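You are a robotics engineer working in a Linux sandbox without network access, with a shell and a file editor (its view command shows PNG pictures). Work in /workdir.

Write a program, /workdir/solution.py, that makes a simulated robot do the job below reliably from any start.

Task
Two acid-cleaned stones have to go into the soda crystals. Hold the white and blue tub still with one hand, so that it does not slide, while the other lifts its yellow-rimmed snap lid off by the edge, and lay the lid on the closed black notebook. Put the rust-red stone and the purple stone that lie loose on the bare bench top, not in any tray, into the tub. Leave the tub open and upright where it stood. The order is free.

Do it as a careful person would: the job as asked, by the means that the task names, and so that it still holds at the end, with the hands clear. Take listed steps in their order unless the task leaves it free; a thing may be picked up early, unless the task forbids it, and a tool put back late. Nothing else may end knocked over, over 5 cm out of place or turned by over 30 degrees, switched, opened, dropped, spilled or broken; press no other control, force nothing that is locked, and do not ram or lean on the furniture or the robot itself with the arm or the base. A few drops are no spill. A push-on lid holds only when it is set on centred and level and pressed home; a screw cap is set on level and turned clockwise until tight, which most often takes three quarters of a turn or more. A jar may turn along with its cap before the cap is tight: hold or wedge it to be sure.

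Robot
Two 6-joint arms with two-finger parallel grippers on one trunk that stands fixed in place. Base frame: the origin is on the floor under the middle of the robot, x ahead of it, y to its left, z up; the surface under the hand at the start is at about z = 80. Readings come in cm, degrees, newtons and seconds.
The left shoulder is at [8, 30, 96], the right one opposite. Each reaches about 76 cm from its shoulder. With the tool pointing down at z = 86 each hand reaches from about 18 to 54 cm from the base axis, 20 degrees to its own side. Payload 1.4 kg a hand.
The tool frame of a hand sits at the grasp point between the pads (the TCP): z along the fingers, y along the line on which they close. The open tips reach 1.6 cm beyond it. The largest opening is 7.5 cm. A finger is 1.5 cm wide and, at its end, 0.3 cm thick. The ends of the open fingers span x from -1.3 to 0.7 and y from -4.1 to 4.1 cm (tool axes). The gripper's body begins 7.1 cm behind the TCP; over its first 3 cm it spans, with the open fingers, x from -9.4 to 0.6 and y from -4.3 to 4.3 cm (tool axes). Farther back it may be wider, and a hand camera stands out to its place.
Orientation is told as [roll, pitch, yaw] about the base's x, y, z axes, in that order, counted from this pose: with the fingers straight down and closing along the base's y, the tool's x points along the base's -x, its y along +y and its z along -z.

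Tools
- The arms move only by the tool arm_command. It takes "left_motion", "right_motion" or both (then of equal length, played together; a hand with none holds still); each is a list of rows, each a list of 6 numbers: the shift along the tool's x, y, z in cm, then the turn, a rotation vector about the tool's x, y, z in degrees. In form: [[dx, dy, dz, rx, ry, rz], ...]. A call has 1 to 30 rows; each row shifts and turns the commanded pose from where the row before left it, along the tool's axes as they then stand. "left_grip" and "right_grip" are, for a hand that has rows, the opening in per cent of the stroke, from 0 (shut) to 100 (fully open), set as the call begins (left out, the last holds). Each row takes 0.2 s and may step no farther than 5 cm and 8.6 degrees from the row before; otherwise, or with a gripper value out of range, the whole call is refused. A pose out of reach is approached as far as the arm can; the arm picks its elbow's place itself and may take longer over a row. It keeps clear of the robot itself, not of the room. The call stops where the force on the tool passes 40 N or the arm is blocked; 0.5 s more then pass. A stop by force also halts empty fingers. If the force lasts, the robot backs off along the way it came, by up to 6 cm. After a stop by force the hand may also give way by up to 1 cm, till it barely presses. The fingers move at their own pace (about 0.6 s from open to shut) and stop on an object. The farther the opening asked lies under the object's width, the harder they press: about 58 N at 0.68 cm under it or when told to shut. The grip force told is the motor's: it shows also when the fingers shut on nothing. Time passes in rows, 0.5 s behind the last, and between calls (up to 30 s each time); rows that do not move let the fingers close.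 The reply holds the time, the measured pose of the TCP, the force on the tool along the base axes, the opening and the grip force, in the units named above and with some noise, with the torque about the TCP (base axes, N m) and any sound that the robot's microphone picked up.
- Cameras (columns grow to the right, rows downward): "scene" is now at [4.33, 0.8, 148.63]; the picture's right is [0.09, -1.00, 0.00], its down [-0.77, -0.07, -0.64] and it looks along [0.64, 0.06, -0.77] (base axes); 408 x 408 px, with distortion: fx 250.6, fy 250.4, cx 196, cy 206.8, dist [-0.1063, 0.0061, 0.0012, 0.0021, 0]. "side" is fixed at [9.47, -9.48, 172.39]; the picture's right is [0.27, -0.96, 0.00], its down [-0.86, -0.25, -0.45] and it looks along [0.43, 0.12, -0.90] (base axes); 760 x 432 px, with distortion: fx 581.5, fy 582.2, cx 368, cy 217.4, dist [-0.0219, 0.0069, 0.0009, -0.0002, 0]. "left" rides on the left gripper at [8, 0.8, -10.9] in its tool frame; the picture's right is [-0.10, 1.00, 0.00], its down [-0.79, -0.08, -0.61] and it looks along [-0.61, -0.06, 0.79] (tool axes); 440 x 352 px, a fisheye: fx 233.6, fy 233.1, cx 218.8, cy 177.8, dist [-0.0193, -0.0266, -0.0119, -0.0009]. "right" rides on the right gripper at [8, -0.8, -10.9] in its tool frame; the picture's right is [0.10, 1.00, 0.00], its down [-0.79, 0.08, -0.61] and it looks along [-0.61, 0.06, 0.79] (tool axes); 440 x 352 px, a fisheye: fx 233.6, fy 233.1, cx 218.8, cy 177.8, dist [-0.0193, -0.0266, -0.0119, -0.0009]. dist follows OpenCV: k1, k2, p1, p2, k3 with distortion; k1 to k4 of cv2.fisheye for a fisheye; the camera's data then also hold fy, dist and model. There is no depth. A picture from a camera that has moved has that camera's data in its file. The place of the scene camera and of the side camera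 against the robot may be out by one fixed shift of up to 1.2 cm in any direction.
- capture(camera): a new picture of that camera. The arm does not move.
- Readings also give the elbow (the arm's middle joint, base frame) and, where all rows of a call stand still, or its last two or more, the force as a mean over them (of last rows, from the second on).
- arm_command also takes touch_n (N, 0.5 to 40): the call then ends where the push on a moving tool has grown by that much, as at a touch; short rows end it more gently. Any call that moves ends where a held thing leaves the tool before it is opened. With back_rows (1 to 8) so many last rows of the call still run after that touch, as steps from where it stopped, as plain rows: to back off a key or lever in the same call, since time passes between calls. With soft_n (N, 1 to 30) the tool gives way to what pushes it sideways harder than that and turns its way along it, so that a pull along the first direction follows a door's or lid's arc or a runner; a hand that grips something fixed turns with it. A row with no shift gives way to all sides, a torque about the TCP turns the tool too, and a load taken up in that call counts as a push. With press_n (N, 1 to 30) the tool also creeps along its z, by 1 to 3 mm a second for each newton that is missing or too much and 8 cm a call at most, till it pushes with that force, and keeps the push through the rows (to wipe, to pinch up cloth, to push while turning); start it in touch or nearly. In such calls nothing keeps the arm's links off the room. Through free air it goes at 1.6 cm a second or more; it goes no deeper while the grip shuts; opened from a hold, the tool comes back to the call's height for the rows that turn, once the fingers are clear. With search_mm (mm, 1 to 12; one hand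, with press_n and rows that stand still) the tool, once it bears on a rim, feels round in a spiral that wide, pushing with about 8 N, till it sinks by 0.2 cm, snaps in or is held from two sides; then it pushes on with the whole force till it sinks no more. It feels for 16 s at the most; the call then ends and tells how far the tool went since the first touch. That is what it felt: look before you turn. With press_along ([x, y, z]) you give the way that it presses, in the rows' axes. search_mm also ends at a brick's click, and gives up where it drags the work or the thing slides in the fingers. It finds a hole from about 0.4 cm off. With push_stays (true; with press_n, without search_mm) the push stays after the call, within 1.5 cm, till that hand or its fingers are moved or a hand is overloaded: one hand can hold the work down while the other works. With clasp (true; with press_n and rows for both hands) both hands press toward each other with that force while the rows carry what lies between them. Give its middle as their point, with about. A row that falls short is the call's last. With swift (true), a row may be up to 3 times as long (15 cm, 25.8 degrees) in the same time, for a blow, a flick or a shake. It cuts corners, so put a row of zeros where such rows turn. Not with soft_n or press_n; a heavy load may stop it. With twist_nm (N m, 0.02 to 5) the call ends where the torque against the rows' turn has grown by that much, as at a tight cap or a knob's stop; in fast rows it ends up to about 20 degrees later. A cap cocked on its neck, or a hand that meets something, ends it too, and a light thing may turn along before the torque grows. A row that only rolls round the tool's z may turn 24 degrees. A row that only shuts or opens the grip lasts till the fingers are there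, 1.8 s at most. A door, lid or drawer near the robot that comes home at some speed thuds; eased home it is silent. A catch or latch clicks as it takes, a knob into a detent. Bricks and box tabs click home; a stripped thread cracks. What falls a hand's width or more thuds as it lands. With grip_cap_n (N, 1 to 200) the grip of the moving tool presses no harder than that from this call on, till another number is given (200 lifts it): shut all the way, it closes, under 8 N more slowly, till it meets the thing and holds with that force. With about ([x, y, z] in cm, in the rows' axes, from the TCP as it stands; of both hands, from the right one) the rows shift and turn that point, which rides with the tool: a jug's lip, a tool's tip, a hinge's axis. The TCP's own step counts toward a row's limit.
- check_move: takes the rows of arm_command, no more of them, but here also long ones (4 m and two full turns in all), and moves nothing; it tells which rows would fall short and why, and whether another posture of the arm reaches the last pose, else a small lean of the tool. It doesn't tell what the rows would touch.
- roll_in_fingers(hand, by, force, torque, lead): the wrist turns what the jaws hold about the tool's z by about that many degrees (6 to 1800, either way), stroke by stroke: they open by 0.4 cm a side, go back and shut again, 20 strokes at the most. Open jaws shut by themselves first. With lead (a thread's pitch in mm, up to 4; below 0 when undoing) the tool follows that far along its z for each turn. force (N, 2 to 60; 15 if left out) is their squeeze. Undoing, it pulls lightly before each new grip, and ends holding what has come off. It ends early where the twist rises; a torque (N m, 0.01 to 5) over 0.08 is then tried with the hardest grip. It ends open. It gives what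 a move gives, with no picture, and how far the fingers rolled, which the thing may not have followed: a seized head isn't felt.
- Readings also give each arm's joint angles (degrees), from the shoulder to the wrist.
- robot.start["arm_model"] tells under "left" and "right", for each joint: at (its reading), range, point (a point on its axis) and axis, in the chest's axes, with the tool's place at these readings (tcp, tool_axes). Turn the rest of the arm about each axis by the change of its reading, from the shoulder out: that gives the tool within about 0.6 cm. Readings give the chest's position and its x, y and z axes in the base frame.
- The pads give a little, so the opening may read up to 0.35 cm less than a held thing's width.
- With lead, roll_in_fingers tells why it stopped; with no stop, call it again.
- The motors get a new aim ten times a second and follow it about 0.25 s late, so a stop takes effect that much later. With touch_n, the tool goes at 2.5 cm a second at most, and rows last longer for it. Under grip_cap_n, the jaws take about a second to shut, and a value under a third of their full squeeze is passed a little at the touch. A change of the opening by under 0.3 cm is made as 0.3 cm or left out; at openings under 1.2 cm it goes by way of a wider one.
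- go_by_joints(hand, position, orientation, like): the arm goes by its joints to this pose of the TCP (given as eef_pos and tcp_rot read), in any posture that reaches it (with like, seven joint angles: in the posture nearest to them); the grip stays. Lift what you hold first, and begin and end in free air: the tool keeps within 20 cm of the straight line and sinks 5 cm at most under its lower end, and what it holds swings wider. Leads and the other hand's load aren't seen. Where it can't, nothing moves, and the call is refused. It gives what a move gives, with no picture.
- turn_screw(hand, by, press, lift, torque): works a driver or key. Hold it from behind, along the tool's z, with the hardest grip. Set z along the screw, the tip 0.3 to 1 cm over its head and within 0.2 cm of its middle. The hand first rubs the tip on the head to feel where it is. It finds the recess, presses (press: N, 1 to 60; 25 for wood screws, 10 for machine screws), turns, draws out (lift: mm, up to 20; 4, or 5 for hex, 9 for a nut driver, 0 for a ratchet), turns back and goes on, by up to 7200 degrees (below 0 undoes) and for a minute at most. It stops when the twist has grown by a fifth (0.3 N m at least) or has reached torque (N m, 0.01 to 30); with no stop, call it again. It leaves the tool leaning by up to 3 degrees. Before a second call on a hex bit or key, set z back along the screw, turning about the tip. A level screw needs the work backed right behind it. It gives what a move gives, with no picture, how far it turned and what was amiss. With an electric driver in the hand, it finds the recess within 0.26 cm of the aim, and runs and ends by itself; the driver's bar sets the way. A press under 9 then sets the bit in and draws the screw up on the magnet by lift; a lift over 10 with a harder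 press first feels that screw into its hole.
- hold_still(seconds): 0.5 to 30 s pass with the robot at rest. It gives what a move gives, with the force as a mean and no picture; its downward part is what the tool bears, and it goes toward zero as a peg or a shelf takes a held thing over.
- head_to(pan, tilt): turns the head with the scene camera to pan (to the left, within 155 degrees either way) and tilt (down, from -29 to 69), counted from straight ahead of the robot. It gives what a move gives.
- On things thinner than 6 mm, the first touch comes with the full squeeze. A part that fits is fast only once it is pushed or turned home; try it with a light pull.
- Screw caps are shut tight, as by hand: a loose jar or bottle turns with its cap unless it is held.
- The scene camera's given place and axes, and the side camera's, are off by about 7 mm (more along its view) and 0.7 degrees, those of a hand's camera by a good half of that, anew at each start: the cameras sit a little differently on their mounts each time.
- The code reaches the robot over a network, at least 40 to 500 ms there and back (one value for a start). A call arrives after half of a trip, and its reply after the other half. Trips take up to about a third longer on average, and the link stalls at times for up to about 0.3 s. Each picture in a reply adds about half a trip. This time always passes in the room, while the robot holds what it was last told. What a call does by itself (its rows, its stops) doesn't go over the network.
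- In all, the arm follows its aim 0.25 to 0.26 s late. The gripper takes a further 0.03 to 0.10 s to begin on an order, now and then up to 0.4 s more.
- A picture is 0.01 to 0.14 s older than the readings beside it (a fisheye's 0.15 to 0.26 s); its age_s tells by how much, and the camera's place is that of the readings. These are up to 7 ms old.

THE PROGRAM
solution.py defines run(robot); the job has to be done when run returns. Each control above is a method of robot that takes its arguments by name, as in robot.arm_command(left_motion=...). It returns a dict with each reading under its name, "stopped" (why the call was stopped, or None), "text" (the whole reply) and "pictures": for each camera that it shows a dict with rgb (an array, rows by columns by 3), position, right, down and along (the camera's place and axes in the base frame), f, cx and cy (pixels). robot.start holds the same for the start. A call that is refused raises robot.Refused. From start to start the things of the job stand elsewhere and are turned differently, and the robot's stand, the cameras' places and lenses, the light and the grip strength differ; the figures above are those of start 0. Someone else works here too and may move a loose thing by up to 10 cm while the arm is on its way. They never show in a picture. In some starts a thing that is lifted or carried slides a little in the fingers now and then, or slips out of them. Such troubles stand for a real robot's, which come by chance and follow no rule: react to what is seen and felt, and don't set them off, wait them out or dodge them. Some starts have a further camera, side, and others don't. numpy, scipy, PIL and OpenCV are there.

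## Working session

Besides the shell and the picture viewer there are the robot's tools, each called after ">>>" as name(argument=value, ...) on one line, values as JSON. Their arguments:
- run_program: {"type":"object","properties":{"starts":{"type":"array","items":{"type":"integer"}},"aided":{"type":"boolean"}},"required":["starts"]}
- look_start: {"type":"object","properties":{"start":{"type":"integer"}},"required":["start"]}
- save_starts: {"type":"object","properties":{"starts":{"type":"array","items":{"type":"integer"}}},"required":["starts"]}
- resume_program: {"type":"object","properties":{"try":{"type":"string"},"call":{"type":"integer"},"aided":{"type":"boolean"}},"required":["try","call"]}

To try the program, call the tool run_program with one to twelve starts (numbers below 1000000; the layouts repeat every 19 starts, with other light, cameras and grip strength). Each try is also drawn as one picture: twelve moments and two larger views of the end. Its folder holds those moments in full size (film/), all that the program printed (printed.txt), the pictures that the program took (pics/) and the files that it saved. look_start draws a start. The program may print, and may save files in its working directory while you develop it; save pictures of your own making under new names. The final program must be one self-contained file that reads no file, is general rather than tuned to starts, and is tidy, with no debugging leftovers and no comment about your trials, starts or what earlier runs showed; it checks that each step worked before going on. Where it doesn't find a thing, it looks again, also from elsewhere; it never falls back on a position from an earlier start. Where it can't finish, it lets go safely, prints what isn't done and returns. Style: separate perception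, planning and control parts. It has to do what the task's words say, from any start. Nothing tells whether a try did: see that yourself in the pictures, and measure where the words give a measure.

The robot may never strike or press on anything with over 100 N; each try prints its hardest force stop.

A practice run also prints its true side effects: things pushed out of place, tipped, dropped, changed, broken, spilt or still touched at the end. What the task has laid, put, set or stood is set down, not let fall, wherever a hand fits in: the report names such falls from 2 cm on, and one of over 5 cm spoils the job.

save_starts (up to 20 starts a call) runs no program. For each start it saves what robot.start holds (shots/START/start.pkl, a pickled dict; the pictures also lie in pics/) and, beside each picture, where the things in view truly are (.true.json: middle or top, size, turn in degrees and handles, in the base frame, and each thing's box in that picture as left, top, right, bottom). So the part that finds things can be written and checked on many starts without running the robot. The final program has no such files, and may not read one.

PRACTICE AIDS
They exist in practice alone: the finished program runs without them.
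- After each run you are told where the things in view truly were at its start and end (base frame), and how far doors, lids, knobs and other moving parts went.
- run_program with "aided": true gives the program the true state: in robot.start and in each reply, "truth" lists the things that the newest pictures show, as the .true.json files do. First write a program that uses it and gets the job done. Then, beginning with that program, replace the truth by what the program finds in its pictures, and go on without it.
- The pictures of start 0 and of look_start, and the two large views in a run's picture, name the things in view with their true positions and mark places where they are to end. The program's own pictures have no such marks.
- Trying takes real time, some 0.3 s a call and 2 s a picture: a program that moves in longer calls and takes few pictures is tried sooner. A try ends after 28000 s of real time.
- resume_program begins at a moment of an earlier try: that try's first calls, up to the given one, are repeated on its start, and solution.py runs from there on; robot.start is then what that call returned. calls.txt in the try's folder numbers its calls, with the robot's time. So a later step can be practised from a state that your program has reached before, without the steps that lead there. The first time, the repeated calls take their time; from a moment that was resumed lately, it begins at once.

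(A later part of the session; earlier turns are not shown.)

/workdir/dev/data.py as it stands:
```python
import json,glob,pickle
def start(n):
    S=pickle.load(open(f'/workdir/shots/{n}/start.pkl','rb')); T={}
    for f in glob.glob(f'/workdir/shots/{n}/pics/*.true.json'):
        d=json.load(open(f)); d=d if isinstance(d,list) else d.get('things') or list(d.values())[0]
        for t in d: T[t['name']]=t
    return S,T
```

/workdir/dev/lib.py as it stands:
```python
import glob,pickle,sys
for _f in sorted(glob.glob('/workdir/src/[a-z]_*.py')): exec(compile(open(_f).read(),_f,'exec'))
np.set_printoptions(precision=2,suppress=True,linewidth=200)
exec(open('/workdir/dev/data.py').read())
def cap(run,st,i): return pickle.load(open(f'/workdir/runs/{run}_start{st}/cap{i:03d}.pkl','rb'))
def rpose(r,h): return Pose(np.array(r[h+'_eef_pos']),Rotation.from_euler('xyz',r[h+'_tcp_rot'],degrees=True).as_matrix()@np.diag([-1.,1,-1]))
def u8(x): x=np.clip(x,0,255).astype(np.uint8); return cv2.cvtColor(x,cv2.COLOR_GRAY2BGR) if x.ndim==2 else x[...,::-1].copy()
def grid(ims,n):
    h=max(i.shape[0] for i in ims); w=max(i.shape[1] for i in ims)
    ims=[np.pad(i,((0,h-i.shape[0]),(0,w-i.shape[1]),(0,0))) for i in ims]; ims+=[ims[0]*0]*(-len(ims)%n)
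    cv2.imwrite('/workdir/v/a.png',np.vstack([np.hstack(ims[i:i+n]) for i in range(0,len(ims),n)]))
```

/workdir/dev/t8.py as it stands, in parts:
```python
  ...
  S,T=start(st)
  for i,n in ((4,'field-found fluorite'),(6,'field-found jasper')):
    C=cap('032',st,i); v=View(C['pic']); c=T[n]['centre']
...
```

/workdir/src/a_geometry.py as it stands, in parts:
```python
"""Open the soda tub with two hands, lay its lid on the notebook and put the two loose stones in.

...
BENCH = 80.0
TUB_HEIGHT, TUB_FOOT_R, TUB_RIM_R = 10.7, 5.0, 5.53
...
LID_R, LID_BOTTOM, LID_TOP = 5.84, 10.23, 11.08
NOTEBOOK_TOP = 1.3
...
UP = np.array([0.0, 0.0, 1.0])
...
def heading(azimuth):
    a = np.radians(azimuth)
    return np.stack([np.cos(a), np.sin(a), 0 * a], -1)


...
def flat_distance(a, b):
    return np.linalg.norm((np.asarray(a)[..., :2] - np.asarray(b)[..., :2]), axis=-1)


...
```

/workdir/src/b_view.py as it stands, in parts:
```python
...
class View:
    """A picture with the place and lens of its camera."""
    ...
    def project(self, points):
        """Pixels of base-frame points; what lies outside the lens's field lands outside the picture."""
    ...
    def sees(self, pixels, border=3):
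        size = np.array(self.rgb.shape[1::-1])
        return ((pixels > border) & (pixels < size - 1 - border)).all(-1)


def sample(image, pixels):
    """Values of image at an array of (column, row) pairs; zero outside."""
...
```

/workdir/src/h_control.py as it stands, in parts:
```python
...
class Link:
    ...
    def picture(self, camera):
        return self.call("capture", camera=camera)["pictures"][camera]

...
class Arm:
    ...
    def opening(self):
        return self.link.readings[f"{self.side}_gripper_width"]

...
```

View /workdir/v/a.png

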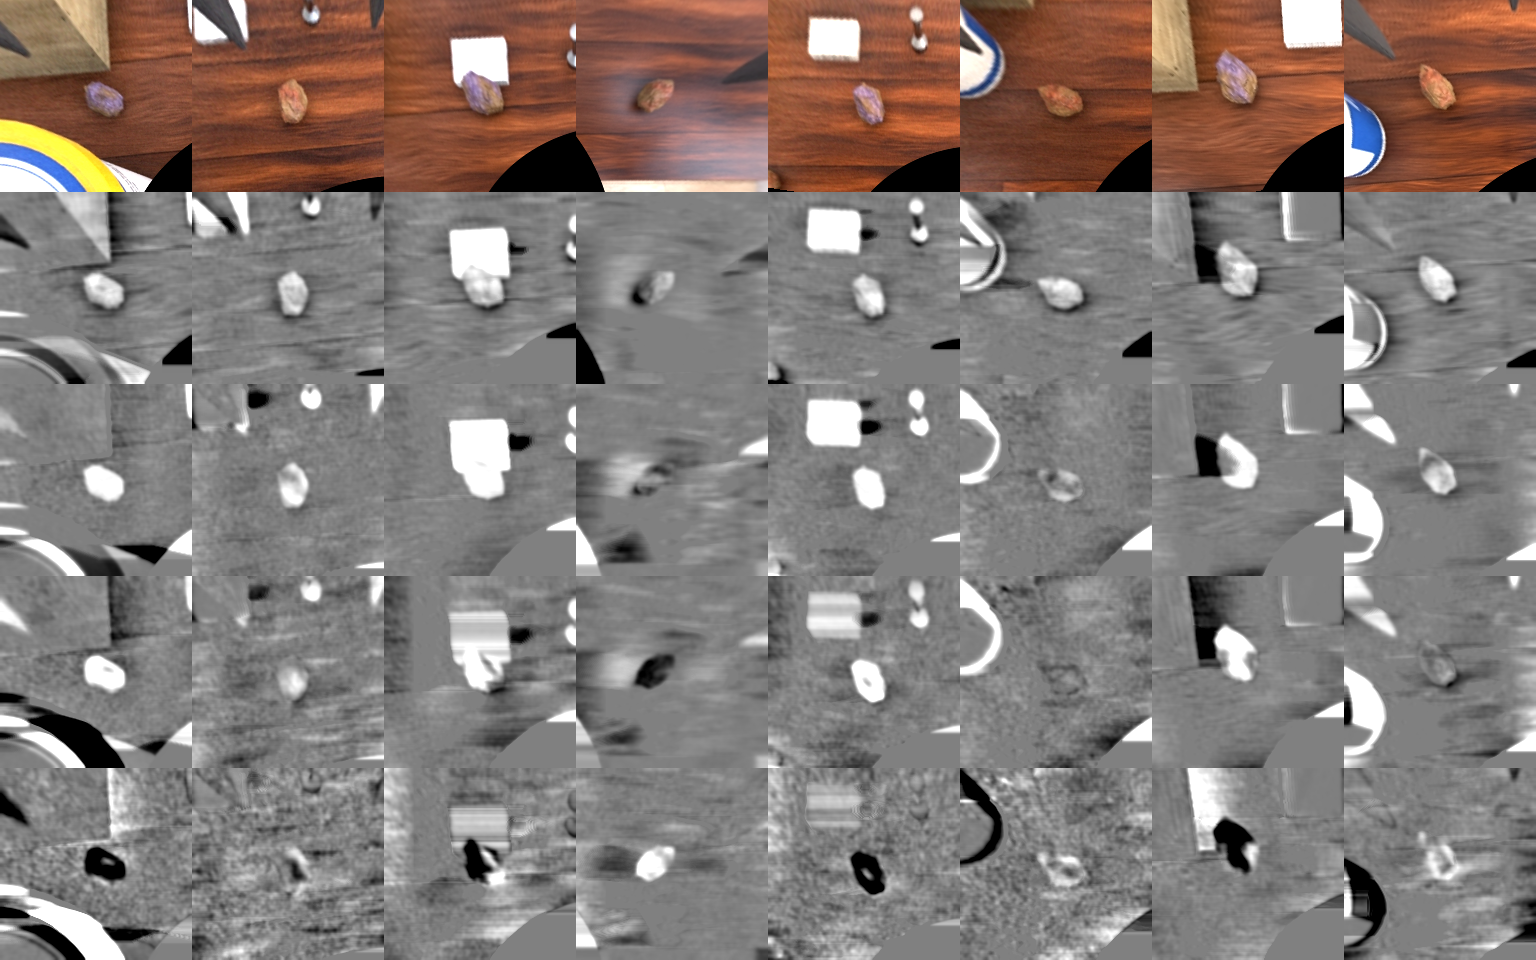

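```bash
cd /workdir/src; cat > c_bench.py <<'E'

def hull_mask(view, points, grow=0):
    """The pixels that the convex body spanned by points covers."""
    mask = np.zeros(view.rgb.shape[:2], np.uint8)
    pixels = view.project(points)
    pixels = pixels[pixels[:, 0] != -99.0]
    if len(pixels) >= 3:
        hull = cv2.convexHull(np.round(pixels).astype(np.int32))
        cv2.fillConvexPoly(mask, hull, 1)
        cv2.polylines(mask, [hull], True, 1, 2 * grow + 1)
    return mask > 0


def circle(radius, height=0.0, count=36):
    return radius * heading(np.linspace(0, 360, count, endpoint=False)) + UP * height


def finger_mask(view, tool, opening, holding=False):
    """The pixels of a hand's camera that its own gripper and its load cover."""
    parts = [[(x, y, z) for x in (-9.4, 0.8) for y in (-5.5, 0, 5.5) for z in (-6.3, -8)]]
    for side in (-1, 1):
        outline = [(0.7, 0.35, 1.6), (-0.9, 0.35, 1.6), (0.7, 2.5, -5.0), (-6.3, 0.5, -4.0), (-9.0, 0.5, -6.3), (0.7, 2.5, -6.5)]
        parts.append([(x, side * (opening / 2 + y), z) for x, thick, z in outline for y in (0, thick)])
    if holding:
        parts.append([(x, y, z) for x in (-3, 3) for y in (-opening / 2, opening / 2) for z in (-1.5, 3)])
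    return np.any([hull_mask(view, tool.p + np.array(part) @ tool.R.T, 3) for part in parts], axis=0)


def tub_mask(view, foot, grow=0.0):
    return hull_mask(view, foot + np.vstack([circle(TUB_FOOT_R + grow), circle(LID_R + grow, LID_TOP)]), 1)


def camera_error(view, tool, opening):
    """How far a hand's camera sits from where it is said to, in tool axes, from its two fingertips."""
    tips = tool.p + np.array([(0.5, side * (opening / 2 + 0.15), 1.6) for side in (-1, 1)]) @ tool.R.T
    zoom, reach, found = 4, 24, []
    offsets = np.arange(-reach, reach, 1 / zoom)
    window = np.stack(np.meshgrid(offsets, offsets), -1)
    for expected in view.project(tips):
        grey = cv2.GaussianBlur(sample(view.rgb, expected + window).mean(-1), (0, 0), 0.5 * zoom)
        dark, light = np.percentile(grey, 2), np.median(grey[:reach])
        labels, _ = ndimage.label(grey < (dark + light) / 2)
        bottom = labels[-1][labels[-1] > 0]
        if light - dark < 40 or not len(bottom):
            return None
        rows, columns = np.nonzero(labels == np.bincount(bottom).argmax())
        if rows.min() == 0:
            return None
        found.append(expected + [offsets[columns[rows < rows.min() + 2 * zoom]].mean(), offsets[rows.min()]])
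    fit = least_squares(lambda error: (view.project(tips - tool.R @ error) - found).ravel(), np.zeros(3), diff_step=1e-3)
    return fit.x if np.linalg.norm(fit.x) < 1.6 and abs(fit.fun).max() < 2.5 else None


class TopView:
    """A picture laid onto a level plane; rows run along x, columns along y and so along the wood's grain."""

    def __init__(self, view, height, middle, reach, cell, hidden=None):
        x, y = (np.arange(m - r, m + r, cell) for m, r in zip(middle, reach))
        self.cell = cell
        self.points = np.stack(np.meshgrid(x, y, [height], indexing="ij"), -1)[:, :, 0]
        pixels = view.project(self.points)
        self.valid = view.sees(pixels)
        if hidden is not None:
            self.valid &= sample(hidden.astype(np.float32), pixels) < 0.1
        self.rgb = sample(cv2.GaussianBlur(view.rgb, (0, 0), 0.6), pixels)
        logs = np.log(cv2.GaussianBlur(self.rgb, (0, 0), 0.2 / cell) + 4)
        self.light, self.green, self.blue = logs.mean(-1), logs[..., 1] - logs[..., 0], logs[..., 2] - logs[..., 1]
        reddish = self.valid & (self.green < -0.25)
        self.wood_light = np.median(self.light[reddish]) if reddish.any() else 4.0
        self.white = self.light > self.wood_light + 0.85
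        self.wood = self.valid & ~self.white & (self.green < -0.17) & (self.green < self.blue - 0.06)

    def mean_within(self, values, outer, inner=-1.0):
        """At each cell, the mean of values over a disc or a ring round it."""
        steps = np.arange(-int(outer / self.cell), int(outer / self.cell) + 1) * self.cell
        distance = np.hypot(*np.meshgrid(steps, steps))
        kernel = ((distance <= outer) & (distance > inner)).astype(np.float32)
        return cv2.filter2D(values.astype(np.float32), -1, kernel / kernel.sum(), borderType=cv2.BORDER_CONSTANT)

    def peak(self, score):
        index = np.unravel_index(score.argmax(), score.shape)
        return self.points[index], score[index]

    def off_grain(self):
        """How much each cell differs from the wood to its left and right, in units of the wood's own scatter."""
        tone = np.stack([self.light, self.green, self.blue], -1)
        pad = int(8.5 / self.cell)
        wood = np.pad(np.where(self.wood[..., None], tone, np.inf), ((0, 0), (pad, pad), (0, 0)), constant_values=np.inf)
        starts = [pad + side * int(d / self.cell) for d in np.arange(2.8, 8.5, 0.7) for side in (-1, 1)]
        ranked = np.sort([wood[:, s:s + tone.shape[1]] for s in starts], axis=0)
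        count = np.isfinite(ranked).sum(0)
        median = np.take_along_axis(ranked, count[None] // 2 * (count < len(starts)) + (count == len(starts)) * (len(starts) // 2), 0)[0]
        rest = np.where(count >= 3, tone - median, 0.0)
        usual = self.wood & (count[..., 0] >= 3)
        distance = np.zeros(usual.shape)
        for _ in range(4):
            if usual.sum() < 200:
                break
            scatter = np.cov(rest[usual].T) + np.diag([0.03, 0.007, 0.007]) ** 2
            distance = np.sqrt(np.einsum("ijk,kl,ijl->ij", rest, np.linalg.inv(scatter), rest))
            usual &= distance < 3
        return distance


def work_area(view, height, hidden=None):
    return TopView(view, height, (55, 10), (28, 50), 0.25, hidden)


def find_lid(view, height):
    """The middle of the lid, lying level with its top at height; None if it isn't seen."""
    top = work_area(view, height)
    yellow = (top.blue < -0.45) & (top.green > -0.35) & (top.light > top.wood_light + 0.3)
    pale = (top.light > top.wood_light + 0.6) & (abs(top.blue) < 0.25)
    middle, score = top.peak(top.mean_within(yellow, 5.8, 5.1) * top.mean_within(pale, 3.5))
    return middle if score > 0.35 else None


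def find_notebook(view, hidden=None):
    """The middle of the black notebook's cover; None if it isn't seen."""
    top = work_area(view, BENCH + NOTEBOOK_TOP, hidden)
    black = top.valid & (top.green > -0.2) & (abs(top.blue) < 0.17) & (top.light < top.wood_light + 0.75)
    best, reach = (None, 0.6), int(16 / top.cell)
    offsets = np.stack(np.meshgrid(*[np.arange(-reach, reach + 1) * top.cell] * 2, indexing="ij"), -1)
    for angle in range(0, 180, 6):
        beyond = np.maximum(abs(offsets @ heading(angle)[:2]) - 10.5, abs(offsets @ heading(angle + 90)[:2]) - 7.75)
        cover, margin = beyond < 0, (beyond > 0) & (beyond < 2)
        kernel = (cover / cover.sum() - margin / margin.sum()).astype(np.float32)
        found = top.peak(cv2.filter2D(black.astype(np.float32), -1, kernel, borderType=cv2.BORDER_CONSTANT))
        best = max(best, found, key=lambda item: item[1])
    return best[0]


Sighting = namedtuple("Sighting", "kind place score")


def find_stones(top):
    """Rust-red and purple stones that lie on the bare bench, the clearest first."""
    glare = top.mean_within(top.white, 0.5) > 0
    tinted = top.valid & ~glare & (top.green < -0.06) & (top.green < top.blue + 0.06)
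    stony = np.clip((top.off_grain() - 2.3) / 1.5, 0, 1) * tinted
    score = top.mean_within(stony, 1.5) - top.mean_within(stony, 4.0, 3.2)
    bare = top.mean_within(top.wood, 5.0, 3.0) / np.maximum(top.mean_within(top.valid, 5.0, 3.0), 0.3)
    score[bare < 0.4] = 0
    sightings = []
    while len(sightings) < 6:
        place, value = top.peak(score)
        if value < 0.35:
            break
        score[flat_distance(top.points, place) < 3.5] = 0
        for _ in range(4):
            weight = stony * (flat_distance(top.points, place) < 2.7)
            place = np.tensordot(weight, top.points, 2) / weight.sum()
        green, blue = ((weight * tone).sum() / weight.sum() for tone in (top.green, top.blue))
        sightings.append(Sighting((green,blue,(weight*top.light).sum()/weight.sum()-top.wood_light,weight.sum()*top.cell**2), place, value))
    return sightings

E
cd ../dev; cat > t9.py <<'E'
exec(open('lib.py').read())
import time
for st in (2,4,6,16):
    for i,h in enumerate(('left','right')):
        C=cap('032',st,i); print(st,h,camera_error(View(C['pic']),rpose(C['r'],h),C['r'][h+'_gripper_width']),end='; ')
print()
def rep(tag,ss,T):
    s=tag
    for x in ss:
        n=min(T,key=lambda k:flat_distance(T[k].get('centre',[0,0]),x.place)); d=flat_distance(T[n]['centre'],x.place)
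        s+=f" | {n[-8:][:4] if d<4 else np.round(x.place[:2])} {d:.1f} s{x.score:.2f} {np.array(x.kind)}"
    print(s)
for n in range(19):
    S,T=start(n); v=View(S['pictures']['scene']); t=time.time()
    L=find_lid(v,91); top=work_area(v,81.4,tub_mask(v,L-UP*11))
    rep(f"{n} {(L-T['lid']['centre'])[:2]}",find_stones(top),T)
for st in (2,4,6,16):
  S,T=start(st); v=View(cap('032',st,2)['pic']); print('nb',find_notebook(v)-T['notebook']['centre'],find_lid(v,91)-T['lid']['centre'])
  for i,n in ((4,'field-found fluorite'),(6,'field-found jasper')):
    C=cap('032',st,i); v=View(C['pic']); h=C['cam']
    rep(f'{st}{h}',find_stones(TopView(v,81.4,T[n]['centre'],(12,15),.15,finger_mask(v,rpose(C['r'],h),7.5))),T)
E
python3 t9.py
```

```text
2 left [0.45 0.   0.66]; 2 right [-0.49  0.32  0.68]; 4 left [-0.16 -0.72  0.3 ]; 4 right [-0.54  0.46  1.01]; 6 left [-0.18 -0.2  -0.07]; 6 right [-0.32 -0.06  0.14]; 16 left [-0.07 -0.42 -0.15]; 16 right [-0.56  0.55  0.71]; 
0 [ 1.05 -0.75] | d ja 0.8 s0.91 [-0.43 -0.32  0.27 16.79] | fluo 0.9 s0.88 [-0.33 -0.08  0.43 19.03] | [60. 58.] 18.2 s0.83 [-0.65 -0.32 -0.54 10.16] | [ 63. -33.] 4.3 s0.77 [-0.32 -0.14  0.04 13.63] | [ 81. -32.] 15.3 s0.70 [-0.32 -0.32  0.66 20.01] | [ 37. -32.] 21.2 s0.70 [-0.5  -0.2   0.22 18.47]
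1 [-0.85 -0.7 ] | d ja 1.1 s0.88 [-0.4  -0.26  0.31 20.05] | fluo 0.5 s0.86 [-0.32 -0.05  0.45 21.08] | [44. 39.] 13.4 s0.71 [-0.26 -0.12  0.03 14.6 ] | [ 73. -32.] 5.5 s0.71 [-0.37 -0.15  0.12 14.58] | [63. 52.] 13.5 s0.69 [-0.54 -0.24 -0.11 15.28] | [67. 32.] 8.9 s0.68 [-0.47 -0.36 -0.29 18.71]
2 [1.85 1.9 ] | d ja 3.0 s0.91 [-0.49 -0.29  0.29 13.37] | [ 81. -38.] 16.8 s0.74 [-0.28 -0.16  0.27 19.8 ] | [ 76. -39.] 12.2 s0.73 [-0.31 -0.14 -0.27 16.2 ] | [ 38. -26.] 19.2 s0.72 [-0.69 -0.36 -0.06 15.94] | [ 82. -30.] 14.2 s0.71 [-0.64 -0.32 -0.03  9.9 ] | [61.  5.] 4.6 s0.70 [-0.45 -0.12  0.15 17.73]
3 [-0.95  0.05] | d ja 1.2 s0.93 [-0.41 -0.29  0.18 19.23] | fluo 1.4 s0.85 [-0.3  -0.02  0.42 19.5 ] | [ 82. -34.] 12.6 s0.82 [-0.33 -0.31  0.54 11.06] | [ 67. -37.] 5.2 s0.78 [-0.41 -0.21 -0.04 18.12] | [ 44. -30.] 26.8 s0.75 [-0.21 -0.05  0.   13.15] | [63. 28.] 8.4 s0.73 [-0.49 -0.38 -0.26 19.65]
4 [0.75 0.45] | fluo 0.3 s0.89 [-0.3  -0.05  0.42 15.87] | [62. 10.] 10.9 s0.87 [-0.38 -0.26  0.07 14.97] | [66.  7.] 12.9 s0.81 [-0.41 -0.31  0.09 13.04] | [ 65. -36.] 4.8 s0.80 [-0.27 -0.11 -0.06 17.81] | [ 80. -26.] 13.3 s0.74 [-0.48 -0.22  0.03 10.16] | [ 63. -34.] 7.8 s0.72 [-0.32 -0.09 -0.05 15.25]
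5 [1.9  1.15] | d ja 2.2 s0.94 [-0.46 -0.32  0.23 17.25] | fluo 2.3 s0.86 [-0.39 -0.1   0.34 21.84] | [ 52. -18.] 12.5 s0.74 [-0.43 -0.13 -0.25 10.12] | [48. 58.] 23.4 s0.73 [-0.17 -0.03  0.29 17.36] | [58. 47.] 13.3 s0.72 [-0.28 -0.11 -0.13 14.66] | [ 71. -36.] 5.1 s0.68 [-0.45 -0.24  0.02 16.01]
6 [-0.25 -0.7 ] | d ja 0.7 s1.00 [-0.44 -0.33  0.31 17.28] | fluo 0.6 s0.89 [-0.39 -0.06  0.41 18.85] | [59.  7.] 5.4 s0.79 [-0.54 -0.25 -0.04  6.6 ] | [ 73. -37.] 4.9 s0.78 [-0.46 -0.23 -0.   18.25] | [71.  8.] 7.6 s0.74 [-0.43 -0.35  0.18  9.38] | [ 62. -38.] 13.9 s0.70 [-0.23 -0.04 -0.18 11.78]
7 [0.1  0.05] | d ja 0.2 s0.88 [-0.41 -0.29  0.32 16.84] | [ 35. -23.] 15.0 s0.83 [-0.64 -0.45 -0.2  16.58] | [46.  1.] 4.9 s0.79 [-0.51 -0.28 -0.04 12.08] | [ 63. -31.] 5.5 s0.77 [-0.31 -0.14 -0.04 14.65] | [33. 21.] 14.2 s0.76 [-0.65 -0.62 -0.16 14.08] | [81. 23.] 11.0 s0.72 [-0.25 -0.06  0.4  14.87]
8 [ 0.15 -1.1 ] | [ 38. -34.] 21.5 s0.89 [-0.38 -0.13  0.28 12.46] | [ 38. -24.] 12.8 s0.79 [-0.54 -0.27 -0.18 11.16] | fluo 1.2 s0.79 [-0.29 -0.08  0.33 21.06] | il b 3.4 s0.77 [-0.39 -0.24 -0.03 14.21] | d ja 1.9 s0.74 [-0.4  -0.27  0.05 20.43] | [63. 26.] 8.4 s0.70 [-0.51 -0.44 -0.32 15.51]
9 [ 0.9  -0.65] | d ja 0.6 s0.99 [-0.41 -0.34  0.28 19.02] | fluo 0.9 s0.98 [-0.33 -0.08  0.37 20.65] | [ 37. -31.] 24.6 s0.79 [-0.38 -0.15  0.17 12.75] | [63. -5.] 5.9 s0.75 [-0.6  -0.47  0.09 11.38] | [ 68. -33.] 4.6 s0.74 [-0.43 -0.24 -0.09 14.37] | [41. 16.] 7.7 s0.72 [-0.6  -0.4  -0.22  8.05]
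10 [ 0.5  -0.25] | fluo 0.4 s0.94 [-0.35 -0.1   0.36 19.85] | [ 56. -14.] 5.7 s0.83 [-0.57 -0.3  -0.06 17.86] | [ 64. -38.] 10.6 s0.83 [-0.25 -0.11 -0.24 15.5 ] | [38. 57.] 30.3 s0.78 [-0.29 -0.17  0.06 17.31] | [ 41. -39.] 24.1 s0.78 [-0.48 -0.18  0.25  9.4 ] | [ 47. -31.] 13.9 s0.76 [-0.22 -0.08  0.03 16.31]
11 [0.8  1.45] | fluo 1.4 s1.00 [-0.32 -0.01  0.41 20.28] | [64. 58.] 17.0 s0.80 [-0.61 -0.33 -0.22 16.42] | [ 69. -31.] 5.5 s0.77 [-0.42 -0.2   0.   17.19] | [ 46. -30.] 21.4 s0.74 [-0.19 -0.02  0.05 14.49] | [72. 13.] 4.6 s0.74 [-0.43 -0.36  0.14 10.83] | [64. 53.] 13.0 s0.72 [-0.52 -0.35 -0.2  20.52]
12 [-1.1   1.55] | fluo 1.5 s0.96 [-0.31 -0.06  0.32 20.97] | d ja 2.1 s0.93 [-0.4  -0.33  0.24 17.75] | [ 62. -37.] 5.7 s0.82 [-0.25 -0.14 -0.17 18.63] | [50. 57.] 20.6 s0.79 [-0.63 -0.5  -0.27 11.51] | [33. 22.] 12.7 s0.76 [-0.65 -0.62 -0.1  13.32] | [50. 51.] 16.0 s0.71 [-0.41 -0.21 -0.19 14.11]
13 [-0.9   0.85] | [ 82. -32.] 13.6 s0.89 [-0.35 -0.33  0.6  13.26] | fluo 1.9 s0.84 [-0.35 -0.1   0.43 21.24] | [ 67. -36.] 6.6 s0.80 [-0.43 -0.22 -0.01 19.26] | [66.  6.] 7.6 s0.77 [-0.55 -0.38  0.11 20.28] | [ 62. -38.] 9.9 s0.77 [-0.22 -0.05 -0.19 14.25] | [ 44. -29.] 27.3 s0.76 [-0.21 -0.06  0.08 14.98]
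14 [-2.75  0.2 ] | fluo 3.4 s0.97 [-0.28 -0.03  0.35 18.95] | d ja 3.6 s0.90 [-0.39 -0.27  0.13 21.06] | [52.  6.] 7.6 s0.79 [-0.45 -0.24  0.01  6.62] | [ 65. -35.] 8.5 s0.79 [-0.38 -0.21 -0.04 15.34] | [ 42. -28.] 20.6 s0.76 [-0.2  -0.06  0.09 10.74] | [60. 49.] 16.6 s0.68 [-0.57 -0.46 -0.46 10.53]
15 [-0.2  0.9] | d ja 1.3 s0.96 [-0.45 -0.35  0.32 14.8 ] | fluo 1.3 s0.89 [-0.38 -0.15  0.41 19.4 ] | [ 62. -38.] 12.1 s0.82 [-0.22 -0.11 -0.25 16.79] | [ 46. -29.] 22.9 s0.77 [-0.23 -0.09  0.12 16.15] | [55. 46.] 16.0 s0.73 [-0.31 -0.17 -0.13 17.27] | [ 46. -38.] 23.2 s0.71 [-0.22 -0.1  -0.2  16.78]
16 [-0.65  2.05] | fluo 2.7 s0.88 [-0.39 -0.16  0.41 18.69] | d ja 2.8 s0.88 [-0.5  -0.41  0.09 20.55] | [57. 58.] 20.8 s0.84 [-0.68 -0.46 -0.28 13.88] | [ 72. -39.] 9.4 s0.72 [-0.32 -0.2  -0.24 14.16] | [ 38. -31.] 22.1 s0.72 [-0.41 -0.15  0.27 10.44] | [ 75. -38.] 12.0 s0.71 [-0.29 -0.23  0.16 17.03]
17 [2.2 0. ] | fluo 2.8 s0.84 [-0.34 -0.12  0.44 19.91] | [ 47. -29.] 19.2 s0.81 [-0.2  -0.06  0.08 14.33] | [ 71. -36.] 4.7 s0.81 [-0.43 -0.23 -0.06 18.17] | [66. 51.] 8.0 s0.75 [-0.54 -0.39 -0.32 15.74] | [65. 28.] 5.9 s0.73 [-0.48 -0.41 -0.25 15.82] | d ja 1.9 s0.71 [-0.45 -0.36  0.12 20.45]
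18 [0.2  1.15] | fluo 1.2 s0.84 [-0.4  -0.14  0.42 19.12] | d ja 1.0 s0.83 [-0.51 -0.42  0.26 17.93] | [ 68. -31.] 5.4 s0.75 [-0.49 -0.29 -0.03 16.11] | [46. 58.] 19.2 s0.71 [-0.17 -0.11  0.22 16.33] | [ 49. -23.] 23.7 s0.69 [-0.56 -0.32  0.15  8.13] | [42. 57.] 19.8 s0.68 [-0.12 -0.09  0.27 22.81]
nb [1.25 2.   0.7 ] [1.35 2.15 0.4 ]
2right | fluo 1.3 s0.81 [-0.29 -0.    0.26 19.77] | [66.  0.] 8.4 s0.67 [-0.5  -0.42 -0.12 10.92] | [63.  0.] 6.2 s0.53 [-0.5  -0.42 -0.08 11.38] | fluo 1.0 s0.48 [-0.32 -0.07  0.16 18.35]
2right | d ja 1.2 s0.98 [-0.42 -0.31  0.34 18.63] | [ 49. -34.] 15.3 s0.91 [-0.49 -0.21  0.11 14.87] | [46. -8.] 8.2 s0.74 [-0.51 -0.28 -0.17  9.76] | n ma 1.9 s0.50 [-0.33 -0.13  0.04  4.52] | [ 46. -14.] 13.2 s0.35 [-0.61 -0.47 -0.09  5.34]
nb [0.75 0.   0.7 ] [0.75 0.45 0.4 ]
4right | fluo 0.8 s0.95 [-0.31 -0.1   0.24 19.73] | [73.  5.] 15.5 s0.73 [-0.45 -0.4  -0.11 14.17] | [54. -7.] 10.4 s0.70 [-0.6  -0.33 -0.29  8.52] | [65.  5.] 12.3 s0.63 [-0.49 -0.45 -0.1  13.81] | [69.  5.] 13.2 s0.60 [-0.49 -0.45 -0.16 15.58] | [62.  5.] 12.9 s0.52 [-0.44 -0.39 -0.07 11.56]
4left | d ja 3.0 s0.85 [-0.31 -0.13  0.03 19.04] | [35. -3.] 10.1 s0.77 [-0.48 -0.13 -0.13 18.36] | [35. -9.] 8.2 s0.65 [-0.22  0.04  0.26 15.95] | [ 35. -13.] 8.9 s0.59 [-0.13  0.07  0.43 14.28] | [ 44. -13.] 4.1 s0.54 [-0.28  0.02 -0.03  7.2 ] | [37. -1.] 10.7 s0.48 [-0.53 -0.23 -0.16 13.09]
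nb [-0.5  -1.75  0.7 ] [-0.5 -0.7  0.4]
6right | fluo 1.4 s0.94 [-0.34 -0.07  0.31 17.43] | d ja 2.7 s0.87 [-0.48 -0.35 -0.07 19.09] | [79.  1.] 12.3 s0.60 [-0.5  -0.45 -0.06  9.11] | [73.  0.] 12.7 s0.60 [-0.55 -0.5   0.01 11.22] | [ 76. -19.] 9.8 s0.51 [-0.39 -0.21  0.02  5.82]
6right | d ja 1.3 s0.87 [-0.5  -0.4   0.17 17.06] | [68.  9.] 7.8 s0.84 [-0.51 -0.38 -0.26 17.93] | fluo 2.9 s0.80 [-0.44 -0.21  0.21 11.22] | [69.  5.] 10.5 s0.61 [-0.54 -0.46 -0.13 11.57] | [60.  8.] 6.5 s0.50 [-0.37 -0.17  0.13  8.2 ] | [47.  2.] 11.3 s0.49 [-0.7  -0.59 -0.1   6.07]
nb [-1.5   1.25  0.7 ] [-0.65  1.8   0.4 ]
16right | [72.  2.] 10.8 s0.79 [-0.56 -0.52 -0.18 19.86] | fluo 1.2 s0.68 [-0.33 -0.16  0.25 20.96] | [73. -5.] 10.6 s0.56 [-0.51 -0.28 -0.02  6.11] | [69.  1.] 7.9 s0.53 [-0.55 -0.49 -0.12 18.93] | [65.  1.] 4.7 s0.51 [-0.41 -0.28  0.06 20.89] | [51. -1.] 7.0 s0.46 [-0.49 -0.26 -0.36  6.05]
16right | d ja 0.3 s0.82 [-0.46 -0.39  0.25 18.25] | [42. -7.] 7.0 s0.70 [-0.5  -0.23 -0.11 12.32] | d ja 1.4 s0.62 [-0.43 -0.34  0.42 15.41] | [ 43. -25.] 13.9 s0.60 [-0.57 -0.29 -0.08  9.85] | [ 43. -23.] 12.0 s0.45 [-0.62 -0.35 -0.19  8.87]
```

```bash
cd /workdir/src; python3 - <<'E'
s=open('c_bench.py').read()
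a=s.index('        logs = np.log(cv2.GaussianBlur'); b=s.index('    def mean_within')
s=s[:a]+'''        logs = np.log(cv2.GaussianBlur(self.rgb, (0, 0), 1.3) + 4)
        self.light, self.green, self.blue = logs.mean(-1), logs[..., 1] - logs[..., 0], logs[..., 2] - logs[..., 1]
        reddish = self.valid & (self.green < -0.25)
        self.wood_light = np.median(self.light[reddish]) if reddish.any() else 4.0
        pale = self.light > self.wood_light + 0.85
        self.foreign = self.valid & (pale | (self.green > -0.12) | (self.green > self.blue + 0.05))
        self.wood = self.valid & ~self.foreign

'''+s[b:]
a=s.index('    def off_grain'); b=s.index('def work_area')
s=s[:a]+'''    def beside(self, values, usable, side):
        """At each cell, the median of the usable values a stone's width to one side; NaN where there are too few."""
        pad = int(7.5 / self.cell)
        values = np.pad(np.where(usable[..., None], values, np.inf), ((0, 0), (pad, pad), (0, 0)), constant_values=np.inf)
        starts = pad + side * (np.linspace(2.8, 7.4, 11) / self.cell).astype(int)
        ranked = np.sort([values[:, start:start + usable.shape[1]] for start in starts], axis=0)
        count = np.isfinite(ranked).sum(0)
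        return np.where(count >= 4, np.take_along_axis(ranked, count[None] // 2, 0)[0], np.nan)

    def off_grain(self, usable):
        """How far each cell stands out from the wood on both its sides, in units of the wood's own scatter."""
        tone, distances = np.stack([self.light, self.green, self.blue], -1), []
        for side in (-1, 1):
            rest = tone - self.beside(tone, usable, side)
            usual = usable & np.isfinite(rest[..., 0])
            distance = np.full(usable.shape, np.nan)
            for _ in range(3):
                if usual.sum() < 200:
                    break
                scatter = np.cov(rest[usual].T) + np.diag([0.04, 0.007, 0.007]) ** 2
                colour = np.einsum("ijk,kl,ijl->ij", rest[..., 1:], np.linalg.inv(scatter[1:, 1:]), rest[..., 1:])
                distance = np.sqrt(colour + np.maximum(rest[..., 0], 0) ** 2 / scatter[0, 0])
                usual &= (distance < 3) & (rest[..., 0] > -0.2)
            distances.append(distance)
        return np.nan_to_num(np.fmin(*distances))


'''+s[b:]
a=s.index('def find_stones')
s=s[:a]+'''def find_stones(top):
    """Rust-red and purple stones that lie on the bare bench, the clearest first."""
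    thick = top.mean_within(top.mean_within(top.foreign, 0.5) > 0.85, 1.2) > 0.01
    usable = top.valid & ~thick
    stony = np.clip((top.off_grain(usable) - 2.2) / 2.5, 0, 1) * usable
    top.stony=stony; top.usable=usable
    score = top.mean_within(stony, 1.5) - 1.5 * top.mean_within(stony, 4.2, 3.2)
    bare = top.mean_within(top.wood, 5.5, 3.0) / np.maximum(top.mean_within(top.valid, 5.5, 3.0), 0.3)
    score *= np.clip((bare - 0.45) / 0.25, 0, 1)
    sightings = []
    while len(sightings) < 6:
        place, value = top.peak(score)
        if value < 0.3:
            break
        score[flat_distance(top.points, place) < 3.8] = 0
        for _ in range(4):
            weight = stony * (flat_distance(top.points, place) < 2.7)
            place = np.tensordot(weight, top.points, 2) / weight.sum()
        green, blue = ((weight * tone).sum() / weight.sum() for tone in (top.green, top.blue))
        sightings.append(Sighting((green-np.median(top.green[top.wood]),blue-np.median(top.blue[top.wood]),(weight*top.light).sum()/weight.sum()-top.wood_light,weight.sum()*top.cell**2), place, value))
    return sightings

'''
open('c_bench.py','w').write(s)
E
cd ../dev; cat > t9.py <<'E'
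exec(open('lib.py').read())
ims=[]
def rep(tag,top,T):
    s=tag; ss=find_stones(top); im=u8(top.rgb*1.5*(.4+.6*top.usable[...,None])); im[...,1]=np.maximum(im[...,1],top.stony*200)
    for x in ss:
        n=min(['field-found jasper','field-found fluorite'],key=lambda k:flat_distance(T[k]['centre'],x.place)); d=flat_distance(T[n]['centre'],x.place)
        s+=f" | {n[12].upper() if d<4 else np.round(x.place[:2])} s{x.score:.2f} {np.array(x.kind)}".replace('  ',' ').replace('0.','.')
        u=(x.place-top.points[0,0])/top.cell; cv2.circle(im,(int(u[1]),int(u[0])),int(3.5/top.cell),(255,255,255) if d<4 else (0,0,255))
    print(s); ims.append(cv2.resize(im[::-1,::-1],(320,190)))
for n in range(19):
    S,T=start(n); v=View(S['pictures']['scene'])
    L=find_lid(v,91); rep(f"{n}",work_area(v,81.4,tub_mask(v,L-UP*11)),T)
for st in (2,4,6,16):
  S,T=start(st)
  for i,n in ((4,'field-found fluorite'),(6,'field-found jasper')):
    C=cap('032',st,i); v=View(C['pic']); h=C['cam']
    rep(f'{st}{h}',TopView(v,81.4,T[n]['centre'],(12,15),.15,finger_mask(v,rpose(C['r'],h),7.5)),T)
grid(ims,5)
E
python3 t9.py
```

```text
0 | F s.99 [ .23 .26 .45 17.65] | [ 81. -23.] s.92 [ .01 -.02 .04 15.31] | J s.88 [ .14 .01 .32 13.76] | [ 81. -38.] s.84 [-.03 -.06 .11 13.36] | [ 8. -3.] s.80 [ .25 .01 .7 16.71] | [ 35. -31.] s.74 [ .01 .04 .18 17.57]
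1 | J s.97 [ .1 -.03 .37 17.44] | F s.95 [ .17 .17 .46 2.62] | [44. 28.] s.72 [ .06 -.03 .1  7.18] | [ 44. -29.] s.60 [.17 .13 .21 6.69] | [ 74. -31.] s.49 [.12 .01 .17 6.3 ] | [44. 35.] s.35 [ .01 -.13 .06 7.26]
2 | F s.92 [ .22 .28 .36 1.41] | J s.83 [ .11 .  .34 1.32] | [ 49. -27.] s.82 [ .28 .22 .05 11.52] | [ 55. -29.] s.78 [ .33 .25 .01 16.32] | [ 67. -38.] s.78 [ .33 .24 -.2 16.53] | [ 76. -39.] s.64 [ .31 .17 -.25 14.84]
3 | J s1.00 [ .08 -.03 .2 17.53] | F s.97 [ .2  .25 .45 18.63] | [ 82. -34.] s.78 [ .17 -.05 .57 9.31] | [ 82. -38.] s.69 [ .02 -.07 .28 8.34] | [ 43. -35.] s.63 [ .04 .08 .14 1.77] | [48. 5.] s.58 [ .02 .05 -.06 5.44]
4 | F s.93 [ .22 .21 .43 11.82] | J s.89 [ .12 .01 .23 15.51] | [ 81. -27.] s.88 [-.01 -.03 .04 15.07] | [ 35. -34.] s.82 [ .18 .2  .43 11.47] | [ 36. -28.] s.73 [ .02 .08 .02 16.13] | [ 8. -39.] s.73 [ .01 -.05 .22 14.75]
5 | F s.98 [ .16 .19 .35 2.53] | J s.87 [ .09 -.04 .24 13.61] | [ 48. -29.] s.68 [ .29 .2  .04 11.26] | [ 49. -35.] s.63 [-.01 .01 .21 15.3 ] | [ 72. -36.] s.61 [ .14 -.01 .18 6.23] | [65. 58.] s.51 [-.08 -.03 -.39 6.88]
6 | J s1.00 [ .09 -.04 .31 16.28] | F s.97 [ .14 .22 .41 18.7 ] | [ 46. -36.] s.76 [-.  .06 .13 13.96] | [45. 27.] s.68 [.11 .01 .1 7.34] | [ 46. -31.] s.67 [.25 .18 .03 9.44] | [59. 7.] s.58 [ .  .04 -.01 4.56]
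7 | J s1.00 [ .12 .02 .36 15.78] | [ 35. -3.] s.78 [ .01 .06 .15 2.18] | [46. 1.] s.78 [ .01 .02 -.04 14.34] | F s.76 [ .23 .26 .41 17.22] | [ 8. -37.] s.75 [-.04 -.05 .11 12.44] | [ 81. -22.] s.48 [ .01 -.04 .15 11.74]
8 | F s.99 [ .22 .22 .39 18.06] | J s.98 [ .11 .01 .15 17.2 ] | [ 82. -36.] s.50 [ .13 -.04 .5  5.32] | [ 38. -35.] s.49 [.09 .13 .31 3.9 ] | [ 68. -39.] s.47 [ .12 .12 -.06 5.93] | [ 43. -39.] s.43 [ .31 .34 -.05 6.58]
9 | F s1.00 [ .2  .28 .39 18.75] | J s1.00 [ .12 -.  .31 15.18] | [ 45. -3.] s.54 [ .32 .24 -.06 4.75] | [ 82. -3.] s.52 [ .15 -.03 .46 4.64] | [ 37. -3.] s.46 [.07 .1 .18 5.18] | [41. 16.] s.34 [-.08 -.06 -.21 2.77]
10 | F s1.00 [ .19 .21 .36 19.37] | J s1.00 [ .09 -.04 .14 19.64] | [ 56. -14.] s.76 [-.03 -.01 -.05 6.71] | [ 55. -27.] s.64 [ .08 .12 -.04 7.55] | [ 41. -39.] s.58 [.06 .11 .25 6.31] | [77. 2.] s.56 [ .21 -.01 .43 7.09]
11 | F s.99 [ .2  .26 .42 19.27] | J s.87 [ .1 -.03 .25 16.91] | [63. 58.] s.77 [-.1 -.06 -.23 12.71] | [63. 53.] s.60 [-.08 -.16 -.23 13.31] | [ 28. -39.] s.56 [.38 .15 .29 4.76] | [ 7. -31.] s.51 [.14 .01 .11 4.99]
12 | J s1.00 [ .13 -.01 .27 15.63] | F s1.00 [ .23 .28 .36 17.8 ] | [ 36. -27.] s.71 [ .03 .1 -.  15.29] | [ 34. -34.] s.61 [.2 .24 .4 7.6 ] | [5. 52.] s.58 [-.  .04 -.27 7.51] | [5. 58.] s.56 [-.11 -.19 -.26 6.62]
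13 | F s.98 [ .2  .21 .45 19.6 ] | [ 82. -38.] s.89 [-.04 -.07 .19 11.45] | [ 82. -33.] s.85 [ .2 -.03 .64 1.7 ] | [66. 5.] s.84 [-.03 -.09 .13 11.53] | [ 68. -36.] s.61 [.16 .04 .08 5.56] | [ 43. -29.] s.57 [.26 .23 .12 5.35]
14 | F s1.00 [ .24 .31 .4 16.07] | J s1.00 [ .14 .05 .25 15.68] | [52. 5.] s.67 [.05 .07 .  5.95] | [53. -7.] s.55 [-.  .01 -.04 4.46] | [ 74. -4.] s.37 [.14 .08 .18 3.42] | [ 66. -35.] s.33 [ .17 .08 -.02 2.86]
15 | F s1.00 [ .2  .21 .45 17.07] | J s.88 [ .12 -.02 .34 12.01] | [ 45. -38.] s.79 [ .32 .22 -.2 11.77] | [57. -.] s.57 [.03 .01 .05 6.77] | [63. 19.] s.49 [-.02 -.08 -.12 4.63] | [ 82. -38.] s.42 [ .1 -.06 .46 3.85]
16 | F s.91 [ .2  .23 .43 16.88] | J s.87 [ .11 -.03 .15 15.83] | [ 74. -39.] s.76 [ .31 .18 -.02 15.06] | [ 46. -27.] s.70 [.31 .25 .02 9.68] | [ 28. -31.] s.69 [.32 .08 .7 5.99] | [ 36. -26.] s.69 [-.03 .02 .04 12.09]
17 | F s.98 [ .2  .22 .47 18.51] | J s.88 [ .1 -.03 .19 16.84] | [ 48. -15.] s.50 [ .02 .06 -.12 8.94] | [ 46. -29.] s.44 [.28 .24 .1 4.2 ] | [ 72. -36.] s.40 [ .15 .08 -.04 3.48] | [ 46. -35.] s.33 [.14 .18 .25 3.8 ]
18 | F s1.00 [ .22 .29 .47 17.42] | J s.97 [ .11 -.01 .29 15.61] | [ 45. -29.] s.76 [ .33 .25 -.  8.89] | [58. 48.] s.64 [ .36 .21 -.06 15.38] | [ 33. -27.] s.53 [.31 .09 .68 7.06] | [63. 55.] s.52 [-.08 -.15 -.28 8.8 ]
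2right | F s.99 [ .26 .35 .35 17.22]
2right | J s.97 [ .16 .02 .46 14.71] | [ 49. -35.] s.78 [ .06 .11 .12 1.11]
4right | F s1.00 [ .27 .27 .34 15.45] | [74. 6.] s.61 [ .21 -.02 .09 7.79]
4left | [35. -8.] s.85 [ .11 .11 .19 13.89] | J s.77 [ .07 -.07 .07 15.69] | J s.70 [.08 .1 .03 7.66] | [35. -2.] s.53 [-.1 -.06 -.15 1.39] | [44. -3.] s.53 [ .12 .08 .07 12.94] | [44. 3.] s.48 [-.09 -.08 -.17 8.75]
6right | F s.99 [ .23 .34 .38 15.55] | J s.85 [ .09 .02 .03 14.48]
6right | J s.83 [ .1 -.04 .29 12.88] | F s.69 [.23 .33 .38 8.81] | [48. 7.] s.55 [.  .03 .09 5.71] | [53. 15.] s.30 [.13 .13 .06 5.02]
16right | F s.64 [ .27 .28 .39 2.66] | [72. 1.] s.47 [-.03 -.15 -.17 12.57] | [71. -4.] s.44 [.01 .02 .06 7.86] | [51. -2.] s.40 [ .02 .09 -.42 4.48]
16right | J s.97 [ .14 -.02 .43 15.09] | [48. -7.] s.34 [ .03 .  -.07 4.51] | [42. -7.] s.30 [ .  .07 -.17 3.43]
```

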